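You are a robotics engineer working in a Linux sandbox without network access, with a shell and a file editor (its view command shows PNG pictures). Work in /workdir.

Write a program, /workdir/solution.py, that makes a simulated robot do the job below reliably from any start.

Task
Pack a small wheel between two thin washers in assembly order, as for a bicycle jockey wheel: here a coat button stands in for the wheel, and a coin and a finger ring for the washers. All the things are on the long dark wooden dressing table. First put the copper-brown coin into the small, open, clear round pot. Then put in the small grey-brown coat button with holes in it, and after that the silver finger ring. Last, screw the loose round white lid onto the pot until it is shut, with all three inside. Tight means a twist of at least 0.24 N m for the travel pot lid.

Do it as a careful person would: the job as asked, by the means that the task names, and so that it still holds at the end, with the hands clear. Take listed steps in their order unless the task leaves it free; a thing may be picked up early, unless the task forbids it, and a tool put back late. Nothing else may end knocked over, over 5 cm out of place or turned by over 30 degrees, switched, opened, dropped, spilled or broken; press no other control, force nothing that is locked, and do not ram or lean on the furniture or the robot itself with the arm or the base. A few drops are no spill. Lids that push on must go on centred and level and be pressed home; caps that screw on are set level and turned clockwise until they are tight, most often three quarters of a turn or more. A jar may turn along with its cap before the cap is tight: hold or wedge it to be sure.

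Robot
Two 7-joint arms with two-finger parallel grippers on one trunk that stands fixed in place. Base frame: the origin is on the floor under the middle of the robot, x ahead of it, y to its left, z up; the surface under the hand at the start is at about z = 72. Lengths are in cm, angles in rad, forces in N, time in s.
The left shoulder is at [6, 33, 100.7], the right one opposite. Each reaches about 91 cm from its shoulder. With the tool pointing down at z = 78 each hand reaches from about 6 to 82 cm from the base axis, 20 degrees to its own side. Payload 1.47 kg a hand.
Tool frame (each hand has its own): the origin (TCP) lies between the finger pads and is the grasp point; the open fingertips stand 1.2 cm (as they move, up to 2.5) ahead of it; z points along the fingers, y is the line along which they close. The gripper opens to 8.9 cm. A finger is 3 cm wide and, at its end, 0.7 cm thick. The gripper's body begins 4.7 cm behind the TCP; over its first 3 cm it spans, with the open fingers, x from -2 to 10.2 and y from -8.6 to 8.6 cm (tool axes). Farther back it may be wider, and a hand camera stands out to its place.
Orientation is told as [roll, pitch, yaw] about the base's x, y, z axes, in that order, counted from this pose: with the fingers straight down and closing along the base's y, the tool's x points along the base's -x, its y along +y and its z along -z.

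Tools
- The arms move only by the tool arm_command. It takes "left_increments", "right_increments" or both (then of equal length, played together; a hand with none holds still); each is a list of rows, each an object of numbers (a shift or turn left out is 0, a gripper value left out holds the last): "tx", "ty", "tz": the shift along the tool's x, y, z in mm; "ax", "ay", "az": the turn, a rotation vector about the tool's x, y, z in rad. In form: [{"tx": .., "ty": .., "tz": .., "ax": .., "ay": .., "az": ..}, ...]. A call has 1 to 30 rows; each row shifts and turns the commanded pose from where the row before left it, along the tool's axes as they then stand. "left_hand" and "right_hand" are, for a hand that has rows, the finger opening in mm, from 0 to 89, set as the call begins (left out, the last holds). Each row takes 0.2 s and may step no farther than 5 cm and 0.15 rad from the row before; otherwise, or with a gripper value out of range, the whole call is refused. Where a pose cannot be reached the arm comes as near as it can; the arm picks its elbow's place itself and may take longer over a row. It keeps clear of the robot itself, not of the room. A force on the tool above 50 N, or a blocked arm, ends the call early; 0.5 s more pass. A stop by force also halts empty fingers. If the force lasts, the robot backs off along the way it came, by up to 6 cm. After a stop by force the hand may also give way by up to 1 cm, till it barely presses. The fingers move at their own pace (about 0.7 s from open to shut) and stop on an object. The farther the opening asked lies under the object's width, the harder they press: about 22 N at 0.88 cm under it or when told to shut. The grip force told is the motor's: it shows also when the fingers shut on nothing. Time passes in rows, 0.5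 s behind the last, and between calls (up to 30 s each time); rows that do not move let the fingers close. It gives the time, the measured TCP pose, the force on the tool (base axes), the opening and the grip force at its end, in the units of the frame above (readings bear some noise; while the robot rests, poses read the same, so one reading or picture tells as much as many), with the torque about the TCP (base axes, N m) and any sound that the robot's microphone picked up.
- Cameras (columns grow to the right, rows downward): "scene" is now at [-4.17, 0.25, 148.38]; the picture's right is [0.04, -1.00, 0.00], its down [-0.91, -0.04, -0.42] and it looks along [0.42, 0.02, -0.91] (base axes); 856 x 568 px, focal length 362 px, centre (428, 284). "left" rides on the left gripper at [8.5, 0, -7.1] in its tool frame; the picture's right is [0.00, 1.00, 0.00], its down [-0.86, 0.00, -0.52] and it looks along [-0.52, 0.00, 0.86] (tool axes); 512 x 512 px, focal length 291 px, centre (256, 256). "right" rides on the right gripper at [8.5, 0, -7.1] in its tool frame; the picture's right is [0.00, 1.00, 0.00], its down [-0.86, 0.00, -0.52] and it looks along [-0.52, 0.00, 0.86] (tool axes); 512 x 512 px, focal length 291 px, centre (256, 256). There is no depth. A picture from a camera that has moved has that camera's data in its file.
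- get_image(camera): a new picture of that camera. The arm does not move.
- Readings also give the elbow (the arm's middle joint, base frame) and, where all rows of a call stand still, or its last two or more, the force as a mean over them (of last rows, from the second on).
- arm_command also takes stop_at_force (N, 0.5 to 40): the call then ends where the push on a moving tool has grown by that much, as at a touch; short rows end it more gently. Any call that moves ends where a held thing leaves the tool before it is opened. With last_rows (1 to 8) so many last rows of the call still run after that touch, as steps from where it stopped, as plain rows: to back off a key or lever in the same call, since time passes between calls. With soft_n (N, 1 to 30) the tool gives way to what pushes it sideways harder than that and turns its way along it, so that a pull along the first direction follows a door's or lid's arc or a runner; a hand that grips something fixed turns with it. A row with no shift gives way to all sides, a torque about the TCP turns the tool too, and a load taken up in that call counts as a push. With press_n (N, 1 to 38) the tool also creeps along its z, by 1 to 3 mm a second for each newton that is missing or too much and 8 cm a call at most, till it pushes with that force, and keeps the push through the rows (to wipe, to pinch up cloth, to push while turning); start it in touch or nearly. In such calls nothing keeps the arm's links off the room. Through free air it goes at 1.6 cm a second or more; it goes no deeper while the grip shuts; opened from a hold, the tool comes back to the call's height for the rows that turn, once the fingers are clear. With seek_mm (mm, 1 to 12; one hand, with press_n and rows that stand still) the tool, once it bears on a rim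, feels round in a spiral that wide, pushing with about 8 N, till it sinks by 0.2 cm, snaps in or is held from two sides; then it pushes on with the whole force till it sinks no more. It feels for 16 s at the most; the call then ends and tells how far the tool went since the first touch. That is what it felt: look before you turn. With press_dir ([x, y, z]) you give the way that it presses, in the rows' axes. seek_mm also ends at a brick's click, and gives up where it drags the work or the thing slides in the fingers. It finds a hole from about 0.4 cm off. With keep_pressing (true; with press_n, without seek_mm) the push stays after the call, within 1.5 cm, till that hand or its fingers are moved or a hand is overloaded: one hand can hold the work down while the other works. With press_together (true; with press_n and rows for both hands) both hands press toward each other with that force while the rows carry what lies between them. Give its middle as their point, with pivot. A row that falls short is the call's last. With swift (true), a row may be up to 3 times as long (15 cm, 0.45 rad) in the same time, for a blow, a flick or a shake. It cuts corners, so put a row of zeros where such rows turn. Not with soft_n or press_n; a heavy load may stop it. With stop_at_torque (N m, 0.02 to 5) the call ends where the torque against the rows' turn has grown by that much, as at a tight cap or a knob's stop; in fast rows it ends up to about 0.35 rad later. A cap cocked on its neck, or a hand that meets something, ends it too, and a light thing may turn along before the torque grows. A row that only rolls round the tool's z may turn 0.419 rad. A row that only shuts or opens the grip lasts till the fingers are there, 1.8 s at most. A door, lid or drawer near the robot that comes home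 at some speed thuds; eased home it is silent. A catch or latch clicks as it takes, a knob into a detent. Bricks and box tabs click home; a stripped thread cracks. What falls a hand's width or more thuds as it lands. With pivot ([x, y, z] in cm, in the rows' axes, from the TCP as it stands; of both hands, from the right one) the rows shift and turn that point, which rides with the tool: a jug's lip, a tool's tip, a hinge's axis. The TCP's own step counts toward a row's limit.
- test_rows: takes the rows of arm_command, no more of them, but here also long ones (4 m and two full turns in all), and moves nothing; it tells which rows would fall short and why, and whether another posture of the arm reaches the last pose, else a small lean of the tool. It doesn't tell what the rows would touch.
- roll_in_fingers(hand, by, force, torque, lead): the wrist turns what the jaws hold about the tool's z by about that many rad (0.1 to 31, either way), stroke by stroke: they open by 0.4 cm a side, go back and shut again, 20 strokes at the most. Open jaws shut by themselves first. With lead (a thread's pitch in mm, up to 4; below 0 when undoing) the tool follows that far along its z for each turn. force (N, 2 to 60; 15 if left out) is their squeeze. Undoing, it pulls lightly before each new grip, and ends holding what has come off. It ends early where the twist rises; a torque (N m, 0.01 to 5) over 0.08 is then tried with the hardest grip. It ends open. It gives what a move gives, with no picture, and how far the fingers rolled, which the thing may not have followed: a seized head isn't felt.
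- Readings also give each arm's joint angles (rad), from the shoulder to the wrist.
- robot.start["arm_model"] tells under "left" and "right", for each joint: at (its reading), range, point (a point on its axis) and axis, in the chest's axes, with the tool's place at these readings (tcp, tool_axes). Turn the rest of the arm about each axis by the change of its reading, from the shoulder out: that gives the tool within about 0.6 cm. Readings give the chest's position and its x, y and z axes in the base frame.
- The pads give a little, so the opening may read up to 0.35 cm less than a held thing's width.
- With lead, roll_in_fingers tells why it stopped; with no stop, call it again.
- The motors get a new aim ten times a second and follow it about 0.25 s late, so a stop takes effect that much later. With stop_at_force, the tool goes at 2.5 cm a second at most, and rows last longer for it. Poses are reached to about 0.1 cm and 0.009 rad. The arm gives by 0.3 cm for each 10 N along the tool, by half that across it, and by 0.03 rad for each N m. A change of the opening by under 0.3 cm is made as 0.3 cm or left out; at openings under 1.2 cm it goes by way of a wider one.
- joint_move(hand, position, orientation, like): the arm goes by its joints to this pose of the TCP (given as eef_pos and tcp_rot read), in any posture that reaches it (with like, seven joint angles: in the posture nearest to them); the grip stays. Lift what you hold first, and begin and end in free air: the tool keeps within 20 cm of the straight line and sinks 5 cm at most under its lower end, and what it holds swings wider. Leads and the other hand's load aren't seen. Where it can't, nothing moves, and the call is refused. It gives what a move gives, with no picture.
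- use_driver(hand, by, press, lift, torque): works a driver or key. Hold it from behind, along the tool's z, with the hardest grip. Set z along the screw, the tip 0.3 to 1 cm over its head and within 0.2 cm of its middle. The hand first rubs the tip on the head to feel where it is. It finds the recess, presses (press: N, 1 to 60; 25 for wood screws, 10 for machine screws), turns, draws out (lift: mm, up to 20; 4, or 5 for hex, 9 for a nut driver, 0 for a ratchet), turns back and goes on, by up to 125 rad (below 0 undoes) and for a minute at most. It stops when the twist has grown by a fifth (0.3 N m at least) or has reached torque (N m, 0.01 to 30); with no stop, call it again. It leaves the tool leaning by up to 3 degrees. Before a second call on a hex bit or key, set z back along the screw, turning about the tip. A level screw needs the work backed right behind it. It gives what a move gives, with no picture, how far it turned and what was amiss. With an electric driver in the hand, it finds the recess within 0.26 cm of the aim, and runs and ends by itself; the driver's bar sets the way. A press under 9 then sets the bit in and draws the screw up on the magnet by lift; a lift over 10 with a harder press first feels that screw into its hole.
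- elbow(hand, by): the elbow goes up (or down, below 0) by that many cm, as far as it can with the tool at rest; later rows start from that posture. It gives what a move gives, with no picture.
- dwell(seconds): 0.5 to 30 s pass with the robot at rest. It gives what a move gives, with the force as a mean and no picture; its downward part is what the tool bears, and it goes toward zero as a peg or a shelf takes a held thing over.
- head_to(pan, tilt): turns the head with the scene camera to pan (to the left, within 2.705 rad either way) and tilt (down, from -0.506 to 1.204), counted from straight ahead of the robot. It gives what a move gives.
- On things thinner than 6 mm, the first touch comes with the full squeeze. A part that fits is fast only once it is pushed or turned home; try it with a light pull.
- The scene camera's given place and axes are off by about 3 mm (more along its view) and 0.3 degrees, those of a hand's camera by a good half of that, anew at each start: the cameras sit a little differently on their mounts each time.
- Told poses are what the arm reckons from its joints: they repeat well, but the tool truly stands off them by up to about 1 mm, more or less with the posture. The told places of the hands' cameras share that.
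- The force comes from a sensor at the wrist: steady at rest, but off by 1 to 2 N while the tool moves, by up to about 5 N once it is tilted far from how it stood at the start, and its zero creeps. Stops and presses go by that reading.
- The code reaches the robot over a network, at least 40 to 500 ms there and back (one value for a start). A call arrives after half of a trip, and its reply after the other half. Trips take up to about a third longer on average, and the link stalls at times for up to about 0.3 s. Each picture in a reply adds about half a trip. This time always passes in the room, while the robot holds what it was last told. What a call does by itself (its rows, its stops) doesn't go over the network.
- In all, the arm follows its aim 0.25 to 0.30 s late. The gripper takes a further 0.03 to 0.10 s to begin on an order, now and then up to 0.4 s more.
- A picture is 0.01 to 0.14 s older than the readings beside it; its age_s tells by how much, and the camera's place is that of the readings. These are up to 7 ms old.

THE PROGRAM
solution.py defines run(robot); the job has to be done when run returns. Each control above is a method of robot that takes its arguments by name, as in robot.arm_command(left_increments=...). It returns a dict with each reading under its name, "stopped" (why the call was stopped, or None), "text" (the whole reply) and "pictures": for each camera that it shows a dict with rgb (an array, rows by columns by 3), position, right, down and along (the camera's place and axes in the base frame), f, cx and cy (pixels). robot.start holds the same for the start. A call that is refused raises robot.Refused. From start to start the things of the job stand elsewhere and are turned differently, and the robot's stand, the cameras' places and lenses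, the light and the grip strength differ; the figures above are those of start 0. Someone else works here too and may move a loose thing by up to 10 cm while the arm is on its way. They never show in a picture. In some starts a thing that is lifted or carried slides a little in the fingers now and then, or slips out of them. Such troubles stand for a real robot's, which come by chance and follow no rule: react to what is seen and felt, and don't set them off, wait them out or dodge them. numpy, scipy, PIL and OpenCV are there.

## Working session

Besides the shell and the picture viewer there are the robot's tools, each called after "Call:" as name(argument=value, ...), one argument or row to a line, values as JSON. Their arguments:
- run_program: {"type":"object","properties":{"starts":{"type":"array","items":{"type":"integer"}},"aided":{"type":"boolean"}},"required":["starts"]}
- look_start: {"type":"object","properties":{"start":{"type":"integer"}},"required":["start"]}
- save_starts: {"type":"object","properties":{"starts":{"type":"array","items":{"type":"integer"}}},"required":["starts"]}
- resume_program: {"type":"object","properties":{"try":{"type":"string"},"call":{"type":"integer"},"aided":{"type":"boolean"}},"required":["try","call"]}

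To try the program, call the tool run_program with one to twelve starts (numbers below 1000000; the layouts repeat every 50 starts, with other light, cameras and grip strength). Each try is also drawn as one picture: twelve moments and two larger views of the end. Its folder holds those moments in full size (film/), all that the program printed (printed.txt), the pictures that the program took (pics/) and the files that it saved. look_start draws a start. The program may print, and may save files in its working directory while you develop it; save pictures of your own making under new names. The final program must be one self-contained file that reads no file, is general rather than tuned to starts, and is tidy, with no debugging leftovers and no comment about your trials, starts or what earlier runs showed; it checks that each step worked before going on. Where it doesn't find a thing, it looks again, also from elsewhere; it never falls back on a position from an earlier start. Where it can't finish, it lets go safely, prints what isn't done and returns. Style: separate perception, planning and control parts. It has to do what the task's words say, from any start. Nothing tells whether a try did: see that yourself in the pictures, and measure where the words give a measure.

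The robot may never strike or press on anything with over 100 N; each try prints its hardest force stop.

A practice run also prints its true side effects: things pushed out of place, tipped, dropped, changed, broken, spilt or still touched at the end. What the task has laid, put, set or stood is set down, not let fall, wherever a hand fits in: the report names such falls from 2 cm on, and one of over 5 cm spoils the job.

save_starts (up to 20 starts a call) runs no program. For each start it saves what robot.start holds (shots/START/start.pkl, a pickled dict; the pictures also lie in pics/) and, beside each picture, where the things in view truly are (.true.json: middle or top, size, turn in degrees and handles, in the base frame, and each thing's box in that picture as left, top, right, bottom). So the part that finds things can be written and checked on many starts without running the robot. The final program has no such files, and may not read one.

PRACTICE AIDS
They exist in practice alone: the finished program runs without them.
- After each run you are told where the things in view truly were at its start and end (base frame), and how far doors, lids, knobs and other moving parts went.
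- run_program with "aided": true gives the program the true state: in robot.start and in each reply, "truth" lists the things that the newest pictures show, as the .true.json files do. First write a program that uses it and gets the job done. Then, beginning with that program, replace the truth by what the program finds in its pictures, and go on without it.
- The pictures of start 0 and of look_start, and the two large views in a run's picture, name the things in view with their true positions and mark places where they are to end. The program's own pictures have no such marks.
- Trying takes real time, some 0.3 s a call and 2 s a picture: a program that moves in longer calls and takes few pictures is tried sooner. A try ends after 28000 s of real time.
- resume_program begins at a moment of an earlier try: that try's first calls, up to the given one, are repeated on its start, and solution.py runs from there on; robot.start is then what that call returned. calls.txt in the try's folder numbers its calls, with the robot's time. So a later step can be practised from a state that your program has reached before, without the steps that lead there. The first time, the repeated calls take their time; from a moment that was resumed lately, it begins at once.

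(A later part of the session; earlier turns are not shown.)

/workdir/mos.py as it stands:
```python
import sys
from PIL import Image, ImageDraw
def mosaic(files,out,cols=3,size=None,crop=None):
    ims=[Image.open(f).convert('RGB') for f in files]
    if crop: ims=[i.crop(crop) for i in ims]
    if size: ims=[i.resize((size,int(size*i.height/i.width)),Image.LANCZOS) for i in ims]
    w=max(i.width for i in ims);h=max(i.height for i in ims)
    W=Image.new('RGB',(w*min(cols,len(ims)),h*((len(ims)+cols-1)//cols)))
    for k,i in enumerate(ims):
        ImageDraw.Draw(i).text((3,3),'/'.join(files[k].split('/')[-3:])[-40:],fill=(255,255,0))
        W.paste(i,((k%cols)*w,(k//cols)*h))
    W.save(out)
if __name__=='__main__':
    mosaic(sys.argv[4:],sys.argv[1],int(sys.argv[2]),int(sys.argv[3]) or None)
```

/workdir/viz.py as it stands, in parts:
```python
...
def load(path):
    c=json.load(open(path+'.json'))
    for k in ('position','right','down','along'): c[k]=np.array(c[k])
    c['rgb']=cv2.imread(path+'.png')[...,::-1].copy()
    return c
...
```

```bash
cd /workdir; ls runs/008_start9 runs/003_start0 runs/004_start9 runs/012_start9 | head -120; cat dev/e8.py
```

```text
runs/003_start0:
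calls.txt
coat_button.png
coin77.png
coin84.png
film
film.png
fing_a.png
fing_b.png
finger_ring.png
pics
printed.txt
scene.png
solution.py
travel_pot.png
travel_pot_lid.png

runs/004_start9:
calls.txt
coin_held.png
coin_in.png
coin_over.png
coin_rim.png
deep.png
film
film.png
pics
printed.txt
ring_held.png
ring_in.png
ring_over.png
ring_rim.png
solution.py
top.png
tton_held.png
tton_in.png
tton_over.png
tton_rim.png

runs/008_start9:
calls.txt
coin_held.png
film
film.png
pics
printed.txt
ring_held.png
ring_in.png
ring_over.png
solution.py
top.png
tton_held.png
tton_in.png
tton_over.png

runs/012_start9:
calls.txt
film
film.png
held.png
over.png
pics
printed.txt
solution.py
def run(robot):
    b = Bot(robot); L = b.last
    rng = np.random.default_rng(int(robot.start['left_eef_pos'][0] * 100))
    h, n, w, yaw = 'right', 'finger ring', 1.6, -2.3
    c = np.array(b.truth[n]['centre'])
    wall = c[0] < 50
    b.move(h, [c[0], c[1], 95], down(yaw, 0.5), gap=w + 0.7)
    b.move(h, [c[0], c[1], 84], down(yaw, 0.5))
    b.pic(h, h)
    for k in range(36):
        c = np.array(b.truth[n]['centre']); ry = np.radians(b.truth[n]['yaw'])
        if c[2] < 71: break
        press = 0.12
        if wall:
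            pitch = (0.55, 0.8, 1.05)[k // 12]; yaw = -2.3 + rng.uniform(-0.4, 0.4); dx = rng.uniform(-0.12, 0.12); dy = 0.95 + rng.uniform(-0.1, 0.1); g0, g1 = 1.3, 0
        else:
            pitch = (0.95, 1.15, 1.3)[k // 12]; dx = rng.uniform(-0.1, 0.4); dy = 0; g0, g1 = 2.3, 1.3
            yaw = ry + np.round((-2.3 - ry) / (np.pi / 4)) * np.pi / 4 + rng.uniform(-0.12, 0.12)
        R = down(yaw, pitch)
        off = R @ np.array([-1.5, 0, 2.5]); fw = np.array([-np.cos(yaw), -np.sin(yaw), 0])
        p = np.array([c[0], c[1], 72.5]) - off + fw * dx + R[:, 1] * dy
        if k % 12 == 0: b.move(h, p + [0, 0, 3], R, gap=g0)
        b.move(h, p, R, gap=g0)
        if wall or np.linalg.norm(b.pose(h)[0] - p) > 0.12: b.move(h, p, R)
        rows = b.rows(h, p - [0, 0, 0.9], R, 0.1)
        b.cmd(h, rows, stop_at_force=2)
        d = R.T @ [0, 0, -press * 10]; b.cmd(h, [dict(tx=float(d[0]), ty=float(d[1]), tz=float(d[2]))])
        q, Rq = b.pose(h); e = q + Rq @ [-1.5, 0, 2.5] - c; f0 = L[h + '_contact_force'][2]
        b.grip(h, g1); g = (L[h + '_finger_gap'], L[h + '_grasp_force']); dz = L[h + '_eef_pos'][2] - q[2]
        b.move(h, q + [0, 0, 0.8], R, step=0.4); t = b.truth[n]
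        ok = t['centre'][2] > 72.4
        print(f"{'OK ' if ok else 'BAD'} {'W' if wall else 'O'} p{pitch} dx{e @ fw:+.2f} dy{e @ R[:, 1]:.2f} z{e[2] + 0.1:.2f} rel{np.degrees(ry - yaw) % 45:.0f} dz{dz:.2f} {g} t{t['tilt']} moved {np.linalg.norm(np.array(t['centre'][:2]) - c[:2]):.1f}")
        if ok: b.move(h, q + [0, 0, 0.15], R, step=0.4)
        b.grip(h, g0)
        if wall: b.move(h, q + [0, 0, 0.6], R)
```

```bash
cd /workdir; python3 mos.py /tmp/m.png 3 512 runs/014_start9/over.png runs/014_start9/over_l.png runs/014_start9/hold_pre.png runs/014_start18/over.png runs/014_start18/over_l.png runs/014_start18/hold.png
```

```text
(no output)
```

View /tmp/m.png

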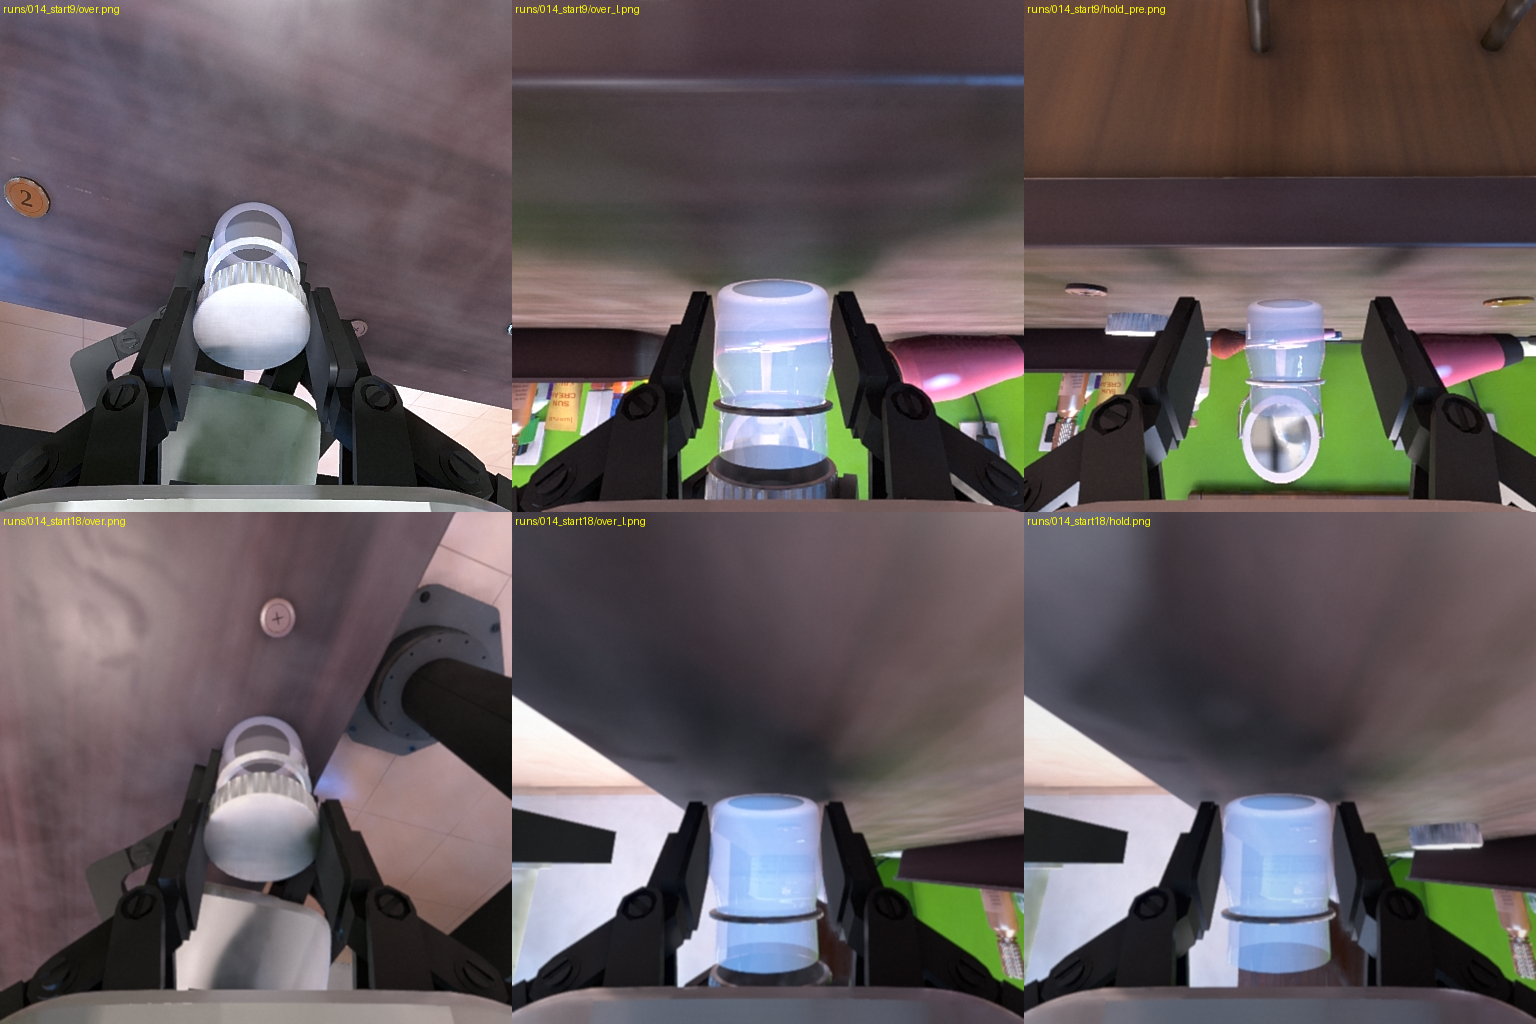

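```bash
mkdir -p /workdir/src && cd /workdir
cat > src/a_head.py <<'EOF'
"""Put a coin, a button and a ring into a small pot, in that order, and screw its lid on tight.

Lengths are in cm, angles in rad, forces in N and torques in N m, all in the robot's base frame.
"""
from collections import namedtuple

import cv2
import numpy as np
from scipy import ndimage
from scipy.spatial.transform import Rotation

# ======================================================================================
# The things and the robot
# ======================================================================================

TABLE = 72.0
UP = np.array([0.0, 0.0, 1.0])

# radius and height give a thing's bulk; the circle that shows best from above has
# circle_radius and lies circle_height over the thing's foot.
Thing = namedtuple("Thing", "name radius height circle_radius circle_height")
COIN = Thing("coin", 1.2, 0.2, 1.2, 0.2)
BUTTON = Thing("button", 0.9, 0.35, 0.9, 0.3)
RING = Thing("ring", 0.8, 0.2, 0.7, 0.15)
POT = Thing("pot", 2.45, 6.2, 2.3, 5.0)
LID = Thing("lid", 2.35, 1.5, 2.3, 1.5)
CONTENTS = (COIN, BUTTON, RING)
THINGS = CONTENTS + (POT, LID)

POT_RIM = TABLE + POT.height
LID_SEATED = TABLE + 5.33  # the lid's lower edge when it rests on the start of the thread
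TIGHT = 0.24

SHOULDERS = {"left": np.array([6.0, 33.0]), "right": np.array([6.0, -33.0])}
SIDE = {"left": 1, "right": -1}
FINGER_CORNER = np.array([-1.5, 0.0, 2.5])  # tool frame; the corner away from the camera


class Setback(Exception):
    """A step did not work out; it may be tried again."""


class Pose(namedtuple("Pose", "position yaw pitch")):
    """A tool pose. The yaw is not wrapped, so it also tells which way the wrist is wound.

    At pitch 0 the fingers point straight down; a positive pitch raises the hand's camera.
    """

    @property
    def axes(self):
        turn = Rotation.from_euler("yz", [self.pitch, self.yaw]).as_matrix()
        return turn @ np.diag([-1.0, 1.0, -1.0])

    @classmethod
    def placing(cls, tool_point, place, yaw, pitch):
        """The pose that puts a point of the tool at a place."""
        return cls(place - cls(None, yaw, pitch).axes @ tool_point, yaw, pitch)

    def shifted(self, shift):
        return self._replace(position=self.position + shift)

    def raised(self, height):
        return self.shifted(height * UP)

    def at_height(self, z):
        return self.raised(z - self.position[2])

    def turned(self, angle):
        return self._replace(yaw=self.yaw + angle)


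def point(xy, z):
    return np.array([xy[0], xy[1], z])


def heading(angle):
    return np.array([np.cos(angle), np.sin(angle), 0.0])


def distance(a, b):
    """The distance between two places, seen from above."""
    return float(np.hypot(a[0] - b[0], a[1] - b[1]))

EOF
cat > dev/x1.py <<'EOF'
import time, json
def between(a, b, step, turn):
    n = max(1, int(np.ceil(np.linalg.norm(b.position - a.position) / step)), int(np.ceil(np.hypot(b.yaw - a.yaw, b.pitch - a.pitch) / turn)))
    return [Pose(*(x + (y - x) * k / n for x, y in zip(a, b))) for k in range(1, n + 1)]
class Arm:
    def __init__(s, robot, L, side): s.r = robot; s.L = L; s.side = side; s.wound = 0.0
    def rd(s, k): return s.L[f"{s.side}_{k}"]
    @property
    def axes(s): return Rotation.from_euler('xyz', s.rd('tcp_rot')).as_matrix() @ np.diag([-1., 1, -1])
    @property
    def pose(s):
        A = s.axes; yaw = np.arctan2(-A[0, 1], A[1, 1])
        return Pose(np.array(s.rd('eef_pos'), float), yaw + 2 * np.pi * np.round((s.wound - yaw) / (2 * np.pi)), np.arcsin(A[2, 0]))
    def rows(s, way, step=4.0, turn=0.14):
        last = s.pose; p, A = last.position, s.axes; out = []
        for goal in way:
            for q in between(last, goal, step, turn):
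                t = A.T @ (q.position - p) * 10; a = Rotation.from_matrix(A.T @ q.axes).as_rotvec()
                out.append(dict(zip(('tx', 'ty', 'tz', 'ax', 'ay', 'az'), map(float, (*t, *a))))); p, A = q.position, q.axes
            last = goal
        return out
    def cmd(s, rows, gap=None, **kw):
        if gap is not None: kw[s.side + '_hand'] = gap * 10.0
        kw[s.side + '_increments'] = rows
        rep = s.r.arm_command(**kw); s.L.update(rep); return rep['stopped']
    def move(s, *way, gap=None, step=4.0, **kw):
        rows = s.rows(way, step); st = None; t0 = s.L['time']
        for i in range(0, len(rows), 18):
            st = s.cmd(rows[i:i + 18], gap, **kw); s.wound = s.pose.yaw
            if st: break
        e = np.linalg.norm(s.pose.position - way[-1].position)
        if e > 0.2 and not kw or st and not kw or s.L['time'] - t0 > 1.5 + 0.3 * len(rows) and not kw: print('   ! move', s.side, round(e, 2), st, len(rows), round(s.L['time'] - t0, 1), s.rd('joint angles'))
        return st
    def grip(s, gap): return s.cmd([{}], gap)
    def test(s, *way):
        rep = s.r.test_rows(**{s.side + '_increments': s.rows(way, 30, 0.7)}); return rep
def run(robot):
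    L = dict(robot.start); T = {}; n = [0]
    names = {'coin': COIN, 'coat button': BUTTON, 'finger ring': RING, 'travel pot': POT, 'travel pot lid': LID}
    def tr(th):
        for t in L.get('truth') or []:
            if t['name'] in names: T[names[t['name']]] = t
        return np.array(T[th]['centre'])
    def look(a, tag):
        rep = robot.get_image(camera=a.side); L.update(rep); p = rep['pictures'][a.side]; tr(COIN) if COIN in T else None
        nm = f"v{n[0]:02d}_{tag}"; n[0] += 1
        cv2.imwrite(nm + '.png', p['rgb'][..., ::-1])
        d = {k: (np.array(v).tolist()) for k, v in p.items() if k != 'rgb'}; d['truth'] = [t for t in rep['truth'] if t['name'] in names]; d['tcp'] = a.pose.position.tolist(); d['axes'] = a.axes.tolist(); d['gap'] = a.rd('finger_gap'); d['side'] = a.side
        json.dump(d, open(nm + '.json', 'w'))
    for t in L['truth']:
        if t['name'] in names: T[names[t['name']]] = t
    A = {h: Arm(robot, L, h) for h in ('left', 'right')}; left, right = A['left'], A['right']
    def nat(a, xy):
        d = xy[:2] - SHOULDERS[a.side]; return np.arctan2(d[1], d[0]) + SIDE[a.side] * np.pi
    def park(a): a.move(a.pose.at_height(max(90, a.pose.position[2])), a.pose._replace(position=np.array([40, SIDE[a.side] * 36, 98.])))
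    def calib(a, th):
        c = tr(th); P = Pose(point(c, TABLE + th.circle_height + 11.5), 0., 0.)
        a.move(P.shifted([8.5, 0, 2]), gap=8.9); look(a, 'cal0_' + th.name)
        a.move(P); look(a, 'cal1_' + th.name); a.move(P.turned(SIDE[a.side] * 1.6)); look(a, 'cal2_' + th.name)
    for a in (right, left):
        xy = np.array([54., SIDE[a.side] * 14]); a.move(Pose(point(xy, 94), nat(a, xy) - SIDE[a.side] * 0.4, 0.55), gap=8.9); look(a, 'survey'); park(a)
    print({t.name: tr(t)[:2].tolist() for t in THINGS})
    rep = left.test(left.pose.raised(2)); print({k: v for k, v in rep.items() if k not in L}, rep['text'][:200])
    for th in CONTENTS:
        c, pot = tr(th), tr(POT)
        a = left if th is COIN or distance(pot, SHOULDERS['right']) > 78 else right
        b = right if a is left else left
        if distance(b.pose.position, [40, SIDE[b.side] * 36]) > 3: park(b)
        for att in range(3):
            c = tr(th); pot = tr(POT); y0 = nat(a, c)
            for dy in (-0.4, 0, 0.4, -0.8, 0.8, -1.2, 1.2, -1.6, 1.6):
                yaw = y0 + dy * SIDE[a.side]; fw = -heading(yaw); d = pot - c; f = d @ fw; lat = abs(np.cross(fw, d)[2])
                if not (-13 < f < 0 and lat < 11) and not (lat < 6 and 0 <= f < 4): break
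            G = Pose.placing(FINGER_CORNER, point(c, TABLE), yaw, 0.8)
            a.move(G.raised(10), gap=5); look(a, 'high_' + th.name)
            if distance(tr(th), c) > 1: print('  moved', th.name, c, tr(th)); continue
            a.move(G.raised(2)); look(a, 'low_' + th.name)
            if distance(tr(th), c) > 1: print('  moved late', th.name, c, tr(th)); a.move(G.raised(10)); continue
            gap = 1.3 if th is RING else 2 * th.radius + 0.8
            if th is RING: G = G.shifted(G.axes[:, 1] * 0.985)
            a.move(G.raised(0.5), gap=gap); a.move(G.raised(0.5))
            a.move(G.raised(-0.4), step=0.1, stop_at_force=2); z = a.pose.position[2] - G.position[2]; lat = (a.pose.position - G.position) @ G.axes[:, 1]
            a.move(a.pose.raised(-0.12)); a.grip(0); g0 = a.rd('finger_gap')
            st = a.move(G.raised(9), step=1.5); print(th.name, a.side, f'dy {dy} z {z:.2f} lat {lat:.2f}', g0, a.rd('finger_gap'), st, 't', L['time'])
            if a.rd('finger_gap') < 0.12: look(a, 'miss'); continue
            for k in range(3):
                pot = tr(POT); yaw = nat(a, pot) - 0.4 * SIDE[a.side]
                D = Pose.placing(FINGER_CORNER, point(pot, POT_RIM + 0.3), yaw, 0.8)
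                if th is RING: D = D.shifted(D.axes[:, 1] * 0.7)
                st = a.move(D.raised(2.5), step=3); look(a, 'over_' + th.name)
                if st or distance(tr(POT), pot) < 0.5: break
                print('  pot moved', pot, tr(POT))
            if a.rd('finger_gap') < 0.12: print('  lost', st, tr(th), T[th]['tilt']); continue
            st = a.move(D, step=0.5, stop_at_force=3); a.grip(gap); a.move(D.raised(2.5), gap=7); look(a, 'in_' + th.name)
            print('  dropped', (tr(th) - tr(POT)).round(1), T[th]['tilt'], st); break
    park(right)
    home = pot = tr(POT); lid = tr(LID)
    def holdpose(c, hy, p=0.68): return Pose.placing(np.array([-1.5, 0, 2.3]), point(c, TABLE + 0.45 + 3 * np.sin(p)) + 0.6 * heading(hy), hy + 2 * np.pi, -p)
    hy = -1.0; H = holdpose(pot, hy); back = -heading(hy) * 6
    left.move(Pose(point(pot, 92) + back, H.yaw, 0.)); look(left, 'prehold')
    left.move(H.shifted(back).raised(10), gap=7); look(left, 'prehold2')
    st = left.move(H.shifted(back).raised(0.6)); look(left, 'prehold3'); left.move(H.shifted(back).raised(-0.8), step=0.1, stop_at_force=2); print('holder touch', left.pose.position[2] - H.position[2])
    left.move(H.shifted(back).raised(0.1), H); left.grip(0); print('held', left.rd('finger_gap'), left.rd('joint angles'), left.rd('contact_force'))
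    H0 = H
    if distance(pot, SHOULDERS['right']) > 65 or distance(pot, lid) < 11:
        work = np.array([lid[0] - 8, lid[1] + 11]); H = holdpose(work, hy)
        st = left.move(H0.raised(0.7), H.raised(0.7), step=1.5); left.move(H.raised(-0.4), step=0.1, stop_at_force=2); print('carried', st, left.pose.position[2] - H.position[2], left.rd('finger_gap'), tr(POT), T[POT]['tilt'])
        left.grip(5.6); left.move(H); left.grip(0)
    a = right; a.move(Pose(point(lid, 92), 0., 0.), gap=8.9); calib(a, LID); lid = tr(LID)
    G = Pose(point(lid, TABLE + 0.5 + 2.33), 0., 0.)
    a.move(G.raised(10), gap=6.2); look(a, 'lidV'); lid2 = tr(LID)
    if distance(lid, lid2) > 0.3: print('lid moved', lid, lid2); G = Pose(point(lid2, TABLE + 0.5 + 2.33), 0., 0.); a.move(G.raised(10))
    a.move(G.raised(0.5), step=2); a.move(G); a.grip(0); look(a, 'lidgrip'); print('lid', a.rd('finger_gap'), 't', L['time'])
    S = Pose(point(tr(POT), LID_SEATED + 0.5 + 2.33), hy - np.pi + 0.3, 0.)
    st = a.move(G.at_height(84), S.at_height(88.5), step=2); look(a, 'potV'); print('over', st, a.rd('finger_gap'), tr(LID), T[LID]['tilt'])
    if a.rd('finger_gap') < 4: return
    rng = np.random.default_rng(int(lid[0] * 100 + pot[0] * 10)); off = heading(rng.uniform(0, 7)) * rng.uniform(0.1, 0.35)
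    S = S._replace(position=point(tr(POT), S.position[2]) + off)
    a.move(S.raised(1.5), step=2); look(a, 'lidover'); look(left, 'lidover_l')
    def show(tag): print(tag, (a.pose.position - S.position + off).round(2), 'F', a.rd('contact_force'), 'M', a.rd('moment')[2], left.rd('moment')[2], a.rd('finger_gap'), (tr(LID) - tr(POT)).round(1), T[LID]['yaw'], T[LID]['tilt'], T[POT]['yaw'], str(L['stopped'])[:90])
    a.move(S.raised(-0.5), step=0.1, stop_at_force=3); show(f'touch {off.round(2)}')
    if a.pose.position[2] > S.position[2] + 0.3:
        a.cmd([{}] * 2, press_n=10, seek_mm=4); show('seek'); print(L['text'][-400:])
    if a.pose.position[2] > S.position[2] + 0.3: return
    for k in range(11):
        P = a.pose; a.cmd([{'az': 0.1}] * 6, press_n=5, stop_at_torque=0.4); show(f'turn {k}')
        if L['stopped']: break
        Q = a.pose; a.grip(5.3); a.move(Q._replace(yaw=S.yaw, pitch=0.)); a.grip(0)
    L.update(robot.dwell(seconds=0.5)); show('dwell'); a.grip(5.6); show('open'); a.move(S.raised(8)); look(a, 'done'); park(a)
    if H is not H0:
        st = left.move(H.raised(0.7), H0.raised(0.7), step=1.5); left.move(H0.raised(-0.4), step=0.1, stop_at_force=2); print('back', st)
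    left.grip(7); left.move(H0.shifted(back).raised(0.5), H0.shifted(back).raised(14)); print('end', L['time'], home, tr(POT))
EOF
cat src/a_head.py dev/x1.py > solution.py; python3 -c "import solution"
```

```text
(no output)
```

Call:
run_program(
  starts=[9,21],
  aided=true,
)

```text
start 9: the program ran to its end; ended at 193 s after 100 calls; force stops 0; side effects: none; picture: runs/015_start9/film.png
truly, at the start (base frame, cm): coin middle [52.0, 18.0, 72.1], turned -90.0 degrees; travel pot middle [53.4, 4.6, 75.1], turned 143.0 degrees; coat button middle [48.3, -5.1, 72.2], turned -164.0 degrees; finger ring middle [52.0, -17.0, 72.1], turned -90.0 degrees; travel pot lid middle [60.0, -8.0, 72.7], turned -90.0 degrees; toner cap middle [73.8, -21.6, 84.4], turned -40.0 degrees; coral lip tint cap middle [75.0, -13.7, 80.4], turned -78.0 degrees; toner bottle middle [73.8, -21.6, 79.0], turned -40.0 degrees; sun cream tube middle [76.2, -18.1, 77.9], turned 105.0 degrees; eye cream jar lid middle [75.6, -26.3, 76.2], turned -90.0 degrees; coral lip tint middle [75.0, -13.7, 75.8], turned -78.0 degrees; violet perfume cap middle [79.0, -21.3, 78.8], turned -40.0 degrees; hair dryer middle [85.8, 29.3, 75.4], turned 90.0 degrees; eye cream jar middle [75.6, -26.3, 74.5], turned -90.0 degrees; serum cap middle [80.7, -14.3, 81.0], turned -160.0 degrees; sun cream tube cap middle [76.2, -18.1, 73.3], turned 105.0 degrees
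truly, at the end (base frame, cm): coin middle [53.3, 4.2, 72.5], turned -119.0 degrees; travel pot middle [53.2, 4.4, 75.1], turned 139.0 degrees; coat button middle [53.7, 5.7, 73.3], turned -36.0 degrees; finger ring middle [53.2, 4.0, 72.7], turned -58.0 degrees; travel pot lid middle [53.2, 4.4, 78.1], turned 25.0 degrees; powder brush middle [72.3, 3.3, 73.2], turned -32.0 degrees; top chest drawer middle [61.2, 8.9, 58.8], slid to 0.0 (shut 0.0, open 32.8); hair brush middle [78.5, 3.0, 73.2], turned -86.0 degrees; coral lip tint cap middle [75.0, -13.7, 80.4], turned -78.0 degrees; lip tint cap middle [48.3, -67.9, 80.3], turned -65.0 degrees; coral lip tint middle [75.0, -13.7, 75.8], turned -78.0 degrees; hair dryer middle [85.8, 29.3, 75.4], turned 90.0 degrees; toner cap middle [73.8, -21.6, 84.4], turned -40.0 degrees; lip tint middle [48.3, -67.9, 75.7], turned -65.0 degrees; serum cap middle [80.7, -14.3, 81.0], turned -160.0 degrees; sun cream tube middle [76.2, -18.1, 77.9], turned 105.0 degrees
truly, parts that move: television power button slides from 0 (shut) to 2 (open) mm: -0 at the start, -0 to -0 on the way, -0 at the end; powder compact lid turns from 0 (shut) to 110 (open) degrees: -0 at the start, -0 to -0 on the way, -0 at the end; top chest drawer slides from 0 (shut) to 328 (open) mm: 0 at the start, 0 to 0 on the way, 0 at the end; hair dryer switch slides from 0 (shut) to 14 (open) mm: -0 at the start, -0 to -0 on the way, -0 at the end; middle chest drawer slides from 0 (shut) to 328 (open) mm: 0 at the start, 0 to 0 on the way, 0 at the end
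.068, -0.368, -0.84]
   ! move left 0.04 None 2 2.6 [2.288, -0.813, -2.161, 2.662, 0.045, -0.592, -0.998]
   ! move left 0.12 None 1 2.3 [2.325, -0.871, -2.208, 2.641, 0.033, -0.628, -1.026]
coin left dy -0.4 z -0.03 lat 0.03 2.45 2.45 None t 32.2
  dropped [ 0.1 -0.2 -2.6] 0 None
   ! move right 0.06 None 1 2.2 [2.62, -0.901, -2.183, 2.566, 0.108, -0.593, -1.087]
   ! move right 0.21 None 6 2.1 [2.393, -0.623, -1.906, 2.637, 0.175, -0.38, -0.949]
button right dy -0.4 z 0.02 lat 0.04 1.77 1.77 None t 58.3
  dropped [ 1.   0.9 -1.8] 90 None
   ! move right 0.06 None 1 2.3 [2.306, -0.89, -2.182, 2.616, 0.058, -0.592, -1.077]
ring right dy -0.4 z -0.01 lat -0.02 0.27 0.27 None t 81.4
  dropped [ 0.  -0.3 -2.4] 0 None
   ! move right 0.21 None 13 4.9 [0.654, -1.038, -1.077, 2.663, -0.133, 0.881, -1.222]
holder touch -0.7116067891548425
held 4.79 [-0.094, 0.602, 0.646, 2.096, 2.077, 0.051, 0.436] [0.0, 0.2, 0.6]
   ! move right 0.2 None 16 4.9 [2.737, -0.84, -1.913, 1.52, -0.801, 1.351, -2.251]
   ! move right 0.17 None 3 2.8 [2.759, -0.93, -1.991, 1.585, -0.888, 1.23, -2.206]
   ! move right 0.05 None 1 1.9 [2.8, -1.084, -2.103, 1.613, -1.03, 1.086, -2.145]
lid 4.73 t 137.1
over None 4.64 [53.3  4.8 86.5] 1
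touch [-0.09 -0.14  0.  ] [-0.06 -0.08  0.66] F [0.0, -0.7, 0.4] M 0.0 -0.03 4.64 [-0.1  0.   3.9] 61.0 1 143.0 stopped in row 11 (right hand): the force on the tool changed by as much as was asked; the
seek [-0.18 -0.11 -0.18] F [6.4, -0.7, 6.6] M 0.03 -0.13 4.64 [0.  0.1 3. ] 61.0 1 140.0 None
ght_grasp_force: 26.1
right_joint angles: [3.046, -0.986, -2.084, 1.588, -0.934, 1.136, 1.89]
right_elbow: [32.19, -30.91, 114.7]
right joints allow a turn about the tool's z of: [1.047, -5.061]
the right tool went since the first touch: [-0.15, -0.04, 0.01]
chest position: [-0.01, -0.01, 100.72]
chest axes: [[1.0, 0.0, 0.0001], [0.0, 1.0, 0.0], [-0.0001, 0.0, 1.0]]
head pan, tilt: [-0.014, 0.953]
turn 0 [-0.19 -0.12 -0.22] F [4.4, -0.9, 5.2] M 0.05 -0.17 4.64 [0. 0. 3.] 28.0 1 140.0 None
   ! move right 0.46 None 5 1.9 [3.03, -1.03, -2.039, 1.578, -0.974, 1.18, 1.909]
turn 1 [-0.35 -0.13 -0.51] F [1.9, 0.0, 0.4] M 0.01 -0.07 4.73 [0. 0. 3.] 25.0 1 139.0 stopped in row 5 (right hand): the torque grew by the amount asked; the commanded pose is 
dwell [-0.34 -0.13 -0.51] F [0.8, 0.1, -0.2] M 0.02 -0.06 4.73 [0. 0. 3.] 25.0 1 139.0 None
open [-0.35 -0.13 -0.51] F [0.5, 0.0, -0.5] M 0.0 -0.03 5.59 [0. 0. 3.] 25.0 1 139.0 None
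end 193.0 [53.4  4.6 75.1] [53.2  4.4 75.1]

start 21: the program ran to its end; ended at 252 s after 144 calls; force stops 0; side effects: none; picture: runs/015_start21/film.png
truly, at the start (base frame, cm): coin middle [58.7, 25.0, 72.1], turned -152.0 degrees; travel pot middle [69.8, 26.9, 75.1], turned 83.0 degrees; coat button middle [58.4, -0.6, 72.2], turned -148.0 degrees; finger ring middle [58.6, -13.8, 72.1], turned 63.0 degrees; travel pot lid middle [65.0, -3.0, 72.7], turned -90.0 degrees; toner cap middle [78.8, -16.6, 84.4], turned -40.0 degrees; coral lip tint cap middle [80.0, -8.7, 80.4], turned -78.0 degrees; toner bottle middle [78.8, -16.6, 79.0], turned -40.0 degrees
truly, at the end (base frame, cm): coin middle [69.9, 27.6, 72.5], turned -163.0 degrees; travel pot middle [69.9, 26.8, 75.1], turned 78.0 degrees; coat button middle [69.8, 25.8, 73.3], turned 91.0 degrees; finger ring middle [70.9, 26.1, 72.7], turned -72.0 degrees; travel pot lid middle [69.9, 26.8, 77.9], turned -105.0 degrees; hair dryer middle [90.8, 34.3, 75.4], turned 90.0 degrees; television remote middle [84.5, 53.5, 72.8], turned -90.0 degrees; powder brush middle [77.3, 8.3, 73.2], turned -32.0 degrees; lip tint cap middle [53.3, -62.9, 80.3], turned -65.0 degrees; top chest drawer middle [66.2, 13.9, 58.8], slid to 0.0 (shut 0.0, open 32.8); lip tint middle [53.3, -62.9, 75.7], turned -65.0 degrees; sponge middle [80.0, 65.0, 73.6]; hair brush middle [83.5, 8.0, 73.2], turned -86.0 degrees; baby shoe middle [59.1, -66.2, 77.4]; face wash tube middle [51.2, -72.0, 78.2], turned 140.0 degrees; soap box middle [58.4, -66.3, 74.0], turned -13.0 degrees
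truly, parts that move: television power button slides from 0 (shut) to 2 (open) mm: -0 at the start, -0 to -0 on the way, -0 at the end; top chest drawer slides from 0 (shut) to 328 (open) mm: 0 at the start, 0 to 0 on the way, 0 at the end; hair dryer switch slides from 0 (shut) to 14 (open) mm: -0 at the start, -0 to -0 on the way, -0 at the end; middle chest drawer slides from 0 (shut) to 328 (open) mm: 0 at the start, 0 to 0 on the way, 0 at the end; right cupboard door turns from 0 (shut) to 100 (open) degrees: 0 at the start, 0 to 0 on the way, 0 at the end

   ! move left 0.27 None 14 3.6 [2.147, -0.986, -2.129, 1.939, -1.698, 0.136, 0.675]
  dropped [ 0.8 -0.9 -2.4] 170 None
holder touch -0.7816067891548357
held 4.8 [2.176, -1.18, -2.14, 1.831, -0.623, 0.37, 2.26] [-0.5, 0.0, -0.4]
carried None 0.008393210845156318 4.8 [57.2  7.9 75.1] 1
   ! move right 3.32 None 3 1.8 [0.478, 1.251, -0.291, 0.312, 0.272, 1.59, -2.749]
lid 4.72 t 133.3
over None 4.72 [57.2  7.9 86.3] 0
touch [ 0.1  -0.04  0.  ] [ 0.04 -0.02  0.1 ] F [-0.2, -0.3, 0.2] M -0.01 0.05 4.72 [0. 0. 3.] 50.0 0 82.0 stopped in row 18 (right hand): the force on the tool changed by as much as was asked; the
turn 0 [ 0.07 -0.03  0.06] F [-2.4, -1.2, 4.6] M 0.04 0.01 4.72 [0. 0. 3.] 15.0 0 82.0 None
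   ! move right 0.32 None 5 1.8 [1.18, 1.002, -0.808, 1.293, 0.73, 1.143, 1.014]
turn 1 [ 0.11 -0.04 -0.25] F [-2.3, -1.4, 4.7] M 0.04 0.06 4.68 [0.  0.  2.9] -19.0 0 82.0 None
   ! move right 0.33 None 5 1.8 [1.15, 0.99, -0.759, 1.288, 0.693, 1.122, 1.025]
turn 2 [ 0.19 -0.09 -0.47] F [-1.7, -4.7, 4.9] M 0.04 0.09 4.68 [0.  0.1 2.9] -52.0 0 82.0 None
   ! move right 0.25 None 5 1.9 [1.124, 0.977, -0.717, 1.285, 0.656, 1.117, 1.049]
turn 3 [ 0.27 -0.1  -0.7 ] F [-1.7, -8.0, 7.9] M -0.05 0.26 4.72 [0.  0.  2.8] -85.0 0 82.0 None
   ! move right 0.29 None 5 1.9 [1.096, 0.974, -0.677, 1.265, 0.62, 1.115, 1.077]
turn 4 [ 0.33  0.06 -0.67] F [-0.1, -5.6, 3.2] M 0.0 0.07 4.68 [0.  0.  2.9] -95.0 1 81.0 None
turn 5 [ 0.29  0.18 -0.59] F [-1.5, -4.3, 0.7] M 0.09 -0.06 4.64 [0.  0.  2.9] -99.0 1 80.0 None
turn 6 [ 0.26  0.15 -0.44] F [-3.0, -2.5, 5.6] M 0.04 0.05 4.72 [0.  0.  2.9] -93.0 1 79.0 None
   ! move right 0.31 None 5 1.8 [1.037, 0.93, -0.571, 1.283, 0.517, 1.082, 1.107]
turn 7 [ 0.37 -0.11 -0.6 ] F [-3.0, -3.5, 4.0] M 0.0 0.14 4.68 [0.  0.  2.8] -125.0 1 79.0 None
   ! move right 0.29 None 5 2.0 [1.019, 0.923, -0.539, 1.286, 0.49, 1.061, 1.117]
turn 8 [ 0.39 -0.09 -0.81] F [-2.3, -9.2, 7.8] M -0.03 0.27 4.72 [0.  0.1 2.8] -136.0 1 79.0 None
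turn 9 [ 0.31 -0.15 -0.81] F [-3.8, -13.0, 10.9] M 0.08 0.29 4.72 [0.  0.  2.7] -136.0 1 78.0 None
turn 10 [ 0.27 -0.07 -0.79] F [-2.0, -10.8, 3.5] M 0.53 -0.33 4.72 [0.  0.1 2.8] -135.0 1 78.0 None
dwell [ 0.3  -0.14 -0.75] F [2.5, -4.4, 4.3] M -0.04 0.06 4.72 [-0.1  0.1  2.9] -106.0 1 77.0 None
open [ 0.39 -0.23 -0.72] F [0.7, -3.5, 1.8] M 0.0 0.05 5.6 [0.  0.1 2.9] -106.0 1 77.0 None
   ! move right 0.58 None 3 1.4 [1.002, 0.771, -0.49, 1.269, 0.349, 1.178, 1.203]
back None
end 251.6 [69.8 26.9 75.1] [69.9 26.8 75.1]
```

```bash
cd /workdir; head -30 runs/015_start9/printed.txt | cut -c1-250; head -20 runs/015_start21/printed.txt | cut -c1-250; sed -n 1,200p runs/015_start21/calls.txt | tail -30 | cut -c1-200; python3 - <<'EOF'
import json,glob
for r in ('015_start9','015_start21'):
    for f in sorted(glob.glob(f'runs/{r}/v*over_*.json')+glob.glob(f'runs/{r}/v*_in_*.json')):
        d=json.load(open(f)); print(f[5:], [(t['name'][-4:],t['centre'],t['tilt']) for t in d['truth'] if 'lid' not in t['name']])
EOF
python3 mos.py /tmp/m.png 5 400 $(ls runs/015_start9/v*.png | head -20)
```

```text
{'coin': [52.0, 18.0], 'button': [48.3, -5.1], 'ring': [52.0, -17.0], 'pot': [53.4, 4.6], 'lid': [60.0, -8.0]}
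{'every row is in reach': ''} every row is in reach
   ! move left 0.07 None 7 3.6 [1.981, -0.562, -1.808, 2.723, 0.068, -0.368, -0.84]
   ! move left 0.04 None 2 2.6 [2.288, -0.813, -2.161, 2.662, 0.045, -0.592, -0.998]
   ! move left 0.12 None 1 2.3 [2.325, -0.871, -2.208, 2.641, 0.033, -0.628, -1.026]
coin left dy -0.4 z -0.03 lat 0.03 2.45 2.45 None t 32.2
  dropped [ 0.1 -0.2 -2.6] 0 None
   ! move right 0.06 None 1 2.2 [2.62, -0.901, -2.183, 2.566, 0.108, -0.593, -1.087]
   ! move right 0.21 None 6 2.1 [2.393, -0.623, -1.906, 2.637, 0.175, -0.38, -0.949]
button right dy -0.4 z 0.02 lat 0.04 1.77 1.77 None t 58.3
  dropped [ 1.   0.9 -1.8] 90 None
   ! move right 0.06 None 1 2.3 [2.306, -0.89, -2.182, 2.616, 0.058, -0.592, -1.077]
ring right dy -0.4 z -0.01 lat -0.02 0.27 0.27 None t 81.4
  dropped [ 0.  -0.3 -2.4] 0 None
   ! move right 0.21 None 13 4.9 [0.654, -1.038, -1.077, 2.663, -0.133, 0.881, -1.222]
holder touch -0.7116067891548425
held 4.79 [-0.094, 0.602, 0.646, 2.096, 2.077, 0.051, 0.436] [0.0, 0.2, 0.6]
   ! move right 0.2 None 16 4.9 [2.737, -0.84, -1.913, 1.52, -0.801, 1.351, -2.251]
   ! move right 0.17 None 3 2.8 [2.759, -0.93, -1.991, 1.585, -0.888, 1.23, -2.206]
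   ! move right 0.05 None 1 1.9 [2.8, -1.084, -2.103, 1.613, -1.03, 1.086, -2.145]
lid 4.73 t 137.1
over None 4.64 [53.3  4.8 86.5] 1
touch [-0.09 -0.14  0.  ] [-0.06 -0.08  0.66] F [0.0, -0.7, 0.4] M 0.0 -0.03 4.64 [-0.1  0.   3.9] 61.0 1 143.0 stopped in row 11 (right hand): the force on the tool changed by as much as was asked; the
seek [-0.18 -0.11 -0.18] F [6.4, -0.7, 6.6] M 0.03 -0.13 4.64 [0.  0.1 3. ] 61.0 1 140.0 None
ght_grasp_force: 26.1
right_joint angles: [3.046, -0.986, -2.084, 1.588, -0.934, 1.136, 1.89]
right_elbow: [32.19, -30.91, 114.7]
right joints allow a turn about the tool's z of: [1.047, -5.061]
the right tool went since the first touch: [-0.15, -0.04, 0.01]
chest position: [-0.01, -0.01, 100.72]
{'coin': [58.7, 25.0], 'button': [58.4, -0.6], 'ring': [58.6, -13.8], 'pot': [69.8, 26.9], 'lid': [65.0, -3.0]}
{'every row is in reach': ''} every row is in reach
   ! move left 0.12 None 2 2.4 [2.225, -0.848, -2.171, 2.494, 0.148, -0.51, -1.054]
   ! move left 0.09 None 1 1.9 [2.25, -0.909, -2.208, 2.478, 0.126, -0.55, -1.079]
coin left dy -0.4 z -0.04 lat -0.03 2.4 2.4 None t 30.3
  dropped [-0.3  0.3 -2.6] 0 None
   ! move left 0.08 None 1 1.9 [2.889, -0.941, -2.321, 2.154, 0.154, -0.368, -1.021]
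   ! move left 0.21 None 7 2.2 [2.826, -0.682, -2.236, 2.213, 0.234, -0.218, -0.937]
button left dy -0.4 z -0.02 lat -0.01 1.8 1.8 None t 50.9
  dropped [ 0.   0.1 -1.6] 90 None
   ! move left 0.22 None 2 1.8 [3.06, -1.155, -2.361, 1.623, -1.497, 0.035, 0.473]
ring left dy -0.4 z -0.05 lat -0.03 0.28 0.28 None t 74.0
   ! move left 0.27 None 14 3.6 [2.147, -0.986, -2.129, 1.939, -1.698, 0.136, 0.675]
  dropped [ 0.8 -0.9 -2.4] 170 None
holder touch -0.7816067891548357
held 4.8 [2.176, -1.18, -2.14, 1.831, -0.623, 0.37, 2.26] [-0.5, 0.0, -0.4]
carried None 0.008393210845156318 4.8 [57.2  7.9 75.1] 1
   ! move right 3.32 None 3 1.8 [0.478, 1.251, -0.291, 0.312, 0.272, 1.59, -2.749]
lid 4.72 t 133.3
over None 4.72 [57.2  7.9 86.3] 0
115 195.1 s arm_command
116 197.2 s arm_command
117 198.8 s arm_command
118 200.6 s arm_command
119 202.4 s arm_command
120 204.4 s arm_command
121 206.4 s arm_command
122 208.4 s arm_command
123 210.1 s arm_command
124 212.1 s arm_command
125 213.3 s arm_command
126 215.1 s arm_command
127 217.0 s arm_command
128 219.7 s arm_command
129 221.5 s arm_command
130 223.2 s arm_command
131 225.1 s arm_command
132 227.5 s arm_command
133 228.7 s arm_command
134 230.5 s arm_command
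135 232.2 s arm_command
136 233.5 s dwell
137 235.5 s arm_command
138 236.9 s arm_command
139 237.2 s get_image
140 241.4 s arm_command
141 245.6 s arm_command
142 248.2 s arm_command
143 249.6 s arm_command
144 251.6 s arm_command
015_start9/v04_over_coin.json [('coin', [53.4, 4.6, 81.2], 0), (' pot', [53.4, 4.6, 75.1], 0), ('tton', [48.3, -5.1, 72.2], 0), ('ring', [52.0, -17.0, 72.1], 0)]
015_start9/v05_in_coin.json [('coin', [53.5, 4.4, 72.5], 0), (' pot', [53.4, 4.6, 75.1], 0), ('tton', [48.3, -5.1, 72.2], 0), ('ring', [52.0, -17.0, 72.1], 0)]
015_start9/v08_over_button.json [('coin', [53.5, 4.4, 72.5], 0), (' pot', [53.4, 4.6, 75.1], 0), ('tton', [53.5, 4.6, 81.2], 0), ('ring', [52.0, -17.0, 72.1], 0)]
015_start9/v09_in_button.json [('coin', [53.5, 4.4, 72.5], 0), (' pot', [53.4, 4.6, 75.1], 0), ('tton', [54.4, 5.5, 73.3], 90), ('ring', [52.0, -17.0, 72.1], 0)]
015_start9/v12_over_ring.json [('coin', [53.5, 4.4, 72.5], 0), (' pot', [53.4, 4.6, 75.1], 0), ('tton', [54.4, 5.5, 73.3], 90), ('ring', [53.5, 4.5, 81.1], 0)]
015_start9/v13_in_ring.json [('coin', [53.5, 4.4, 72.5], 0), (' pot', [53.4, 4.6, 75.1], 0), ('tton', [54.4, 5.5, 73.3], 90), ('ring', [53.4, 4.3, 72.7], 0)]
015_start9/v24_lidover_l.json [('coin', [53.5, 4.4, 72.5], 0), (' pot', [53.4, 4.6, 75.1], 0), ('tton', [54.4, 5.5, 73.3], 90), ('ring', [53.4, 4.3, 72.7], 0)]
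015_start21/v04_over_coin.json [('coin', [69.8, 27.0, 81.1], 0), (' pot', [69.8, 26.9, 75.1], 0), ('tton', [58.4, -0.6, 72.2], 0), ('ring', [58.6, -13.8, 72.1], 0)]
015_start21/v05_in_coin.json [('coin', [69.5, 27.2, 72.5], 0), (' pot', [69.8, 26.9, 75.1], 0), ('tton', [58.4, -0.6, 72.2], 0), ('ring', [58.6, -13.8, 72.1], 0)]
015_start21/v08_over_button.json [('coin', [69.5, 27.2, 72.5], 0), (' pot', [69.8, 26.9, 75.1], 0), ('tton', [69.9, 27.1, 81.2], 0), ('ring', [58.6, -13.8, 72.1], 0)]
015_start21/v09_in_button.json [('coin', [69.5, 27.2, 72.5], 0), (' pot', [69.8, 26.9, 75.1], 0), ('tton', [69.8, 27.0, 73.5], 90), ('ring', [58.6, -13.8, 72.1], 0)]
015_start21/v12_over_ring.json [('coin', [69.5, 27.2, 72.5], 0), (' pot', [69.8, 26.9, 75.1], 0), ('tton', [69.8, 27.0, 73.5], 90), ('ring', [69.7, 27.0, 80.9], 0)]
015_start21/v13_in_ring.json [('coin', [69.5, 27.2, 72.5], 0), (' pot', [69.8, 26.9, 75.1], 0), ('tton', [69.7, 25.7, 73.4], 85), ('ring', [70.6, 26.0, 72.7], 170)]
015_start21/v24_lidover_l.json [('coin', [56.8, 8.1, 72.5], 0), (' pot', [57.2, 7.8, 75.1], 0), ('tton', [56.9, 6.6, 73.4], 91), ('ring', [57.9, 6.9, 72.7], 170)]
```

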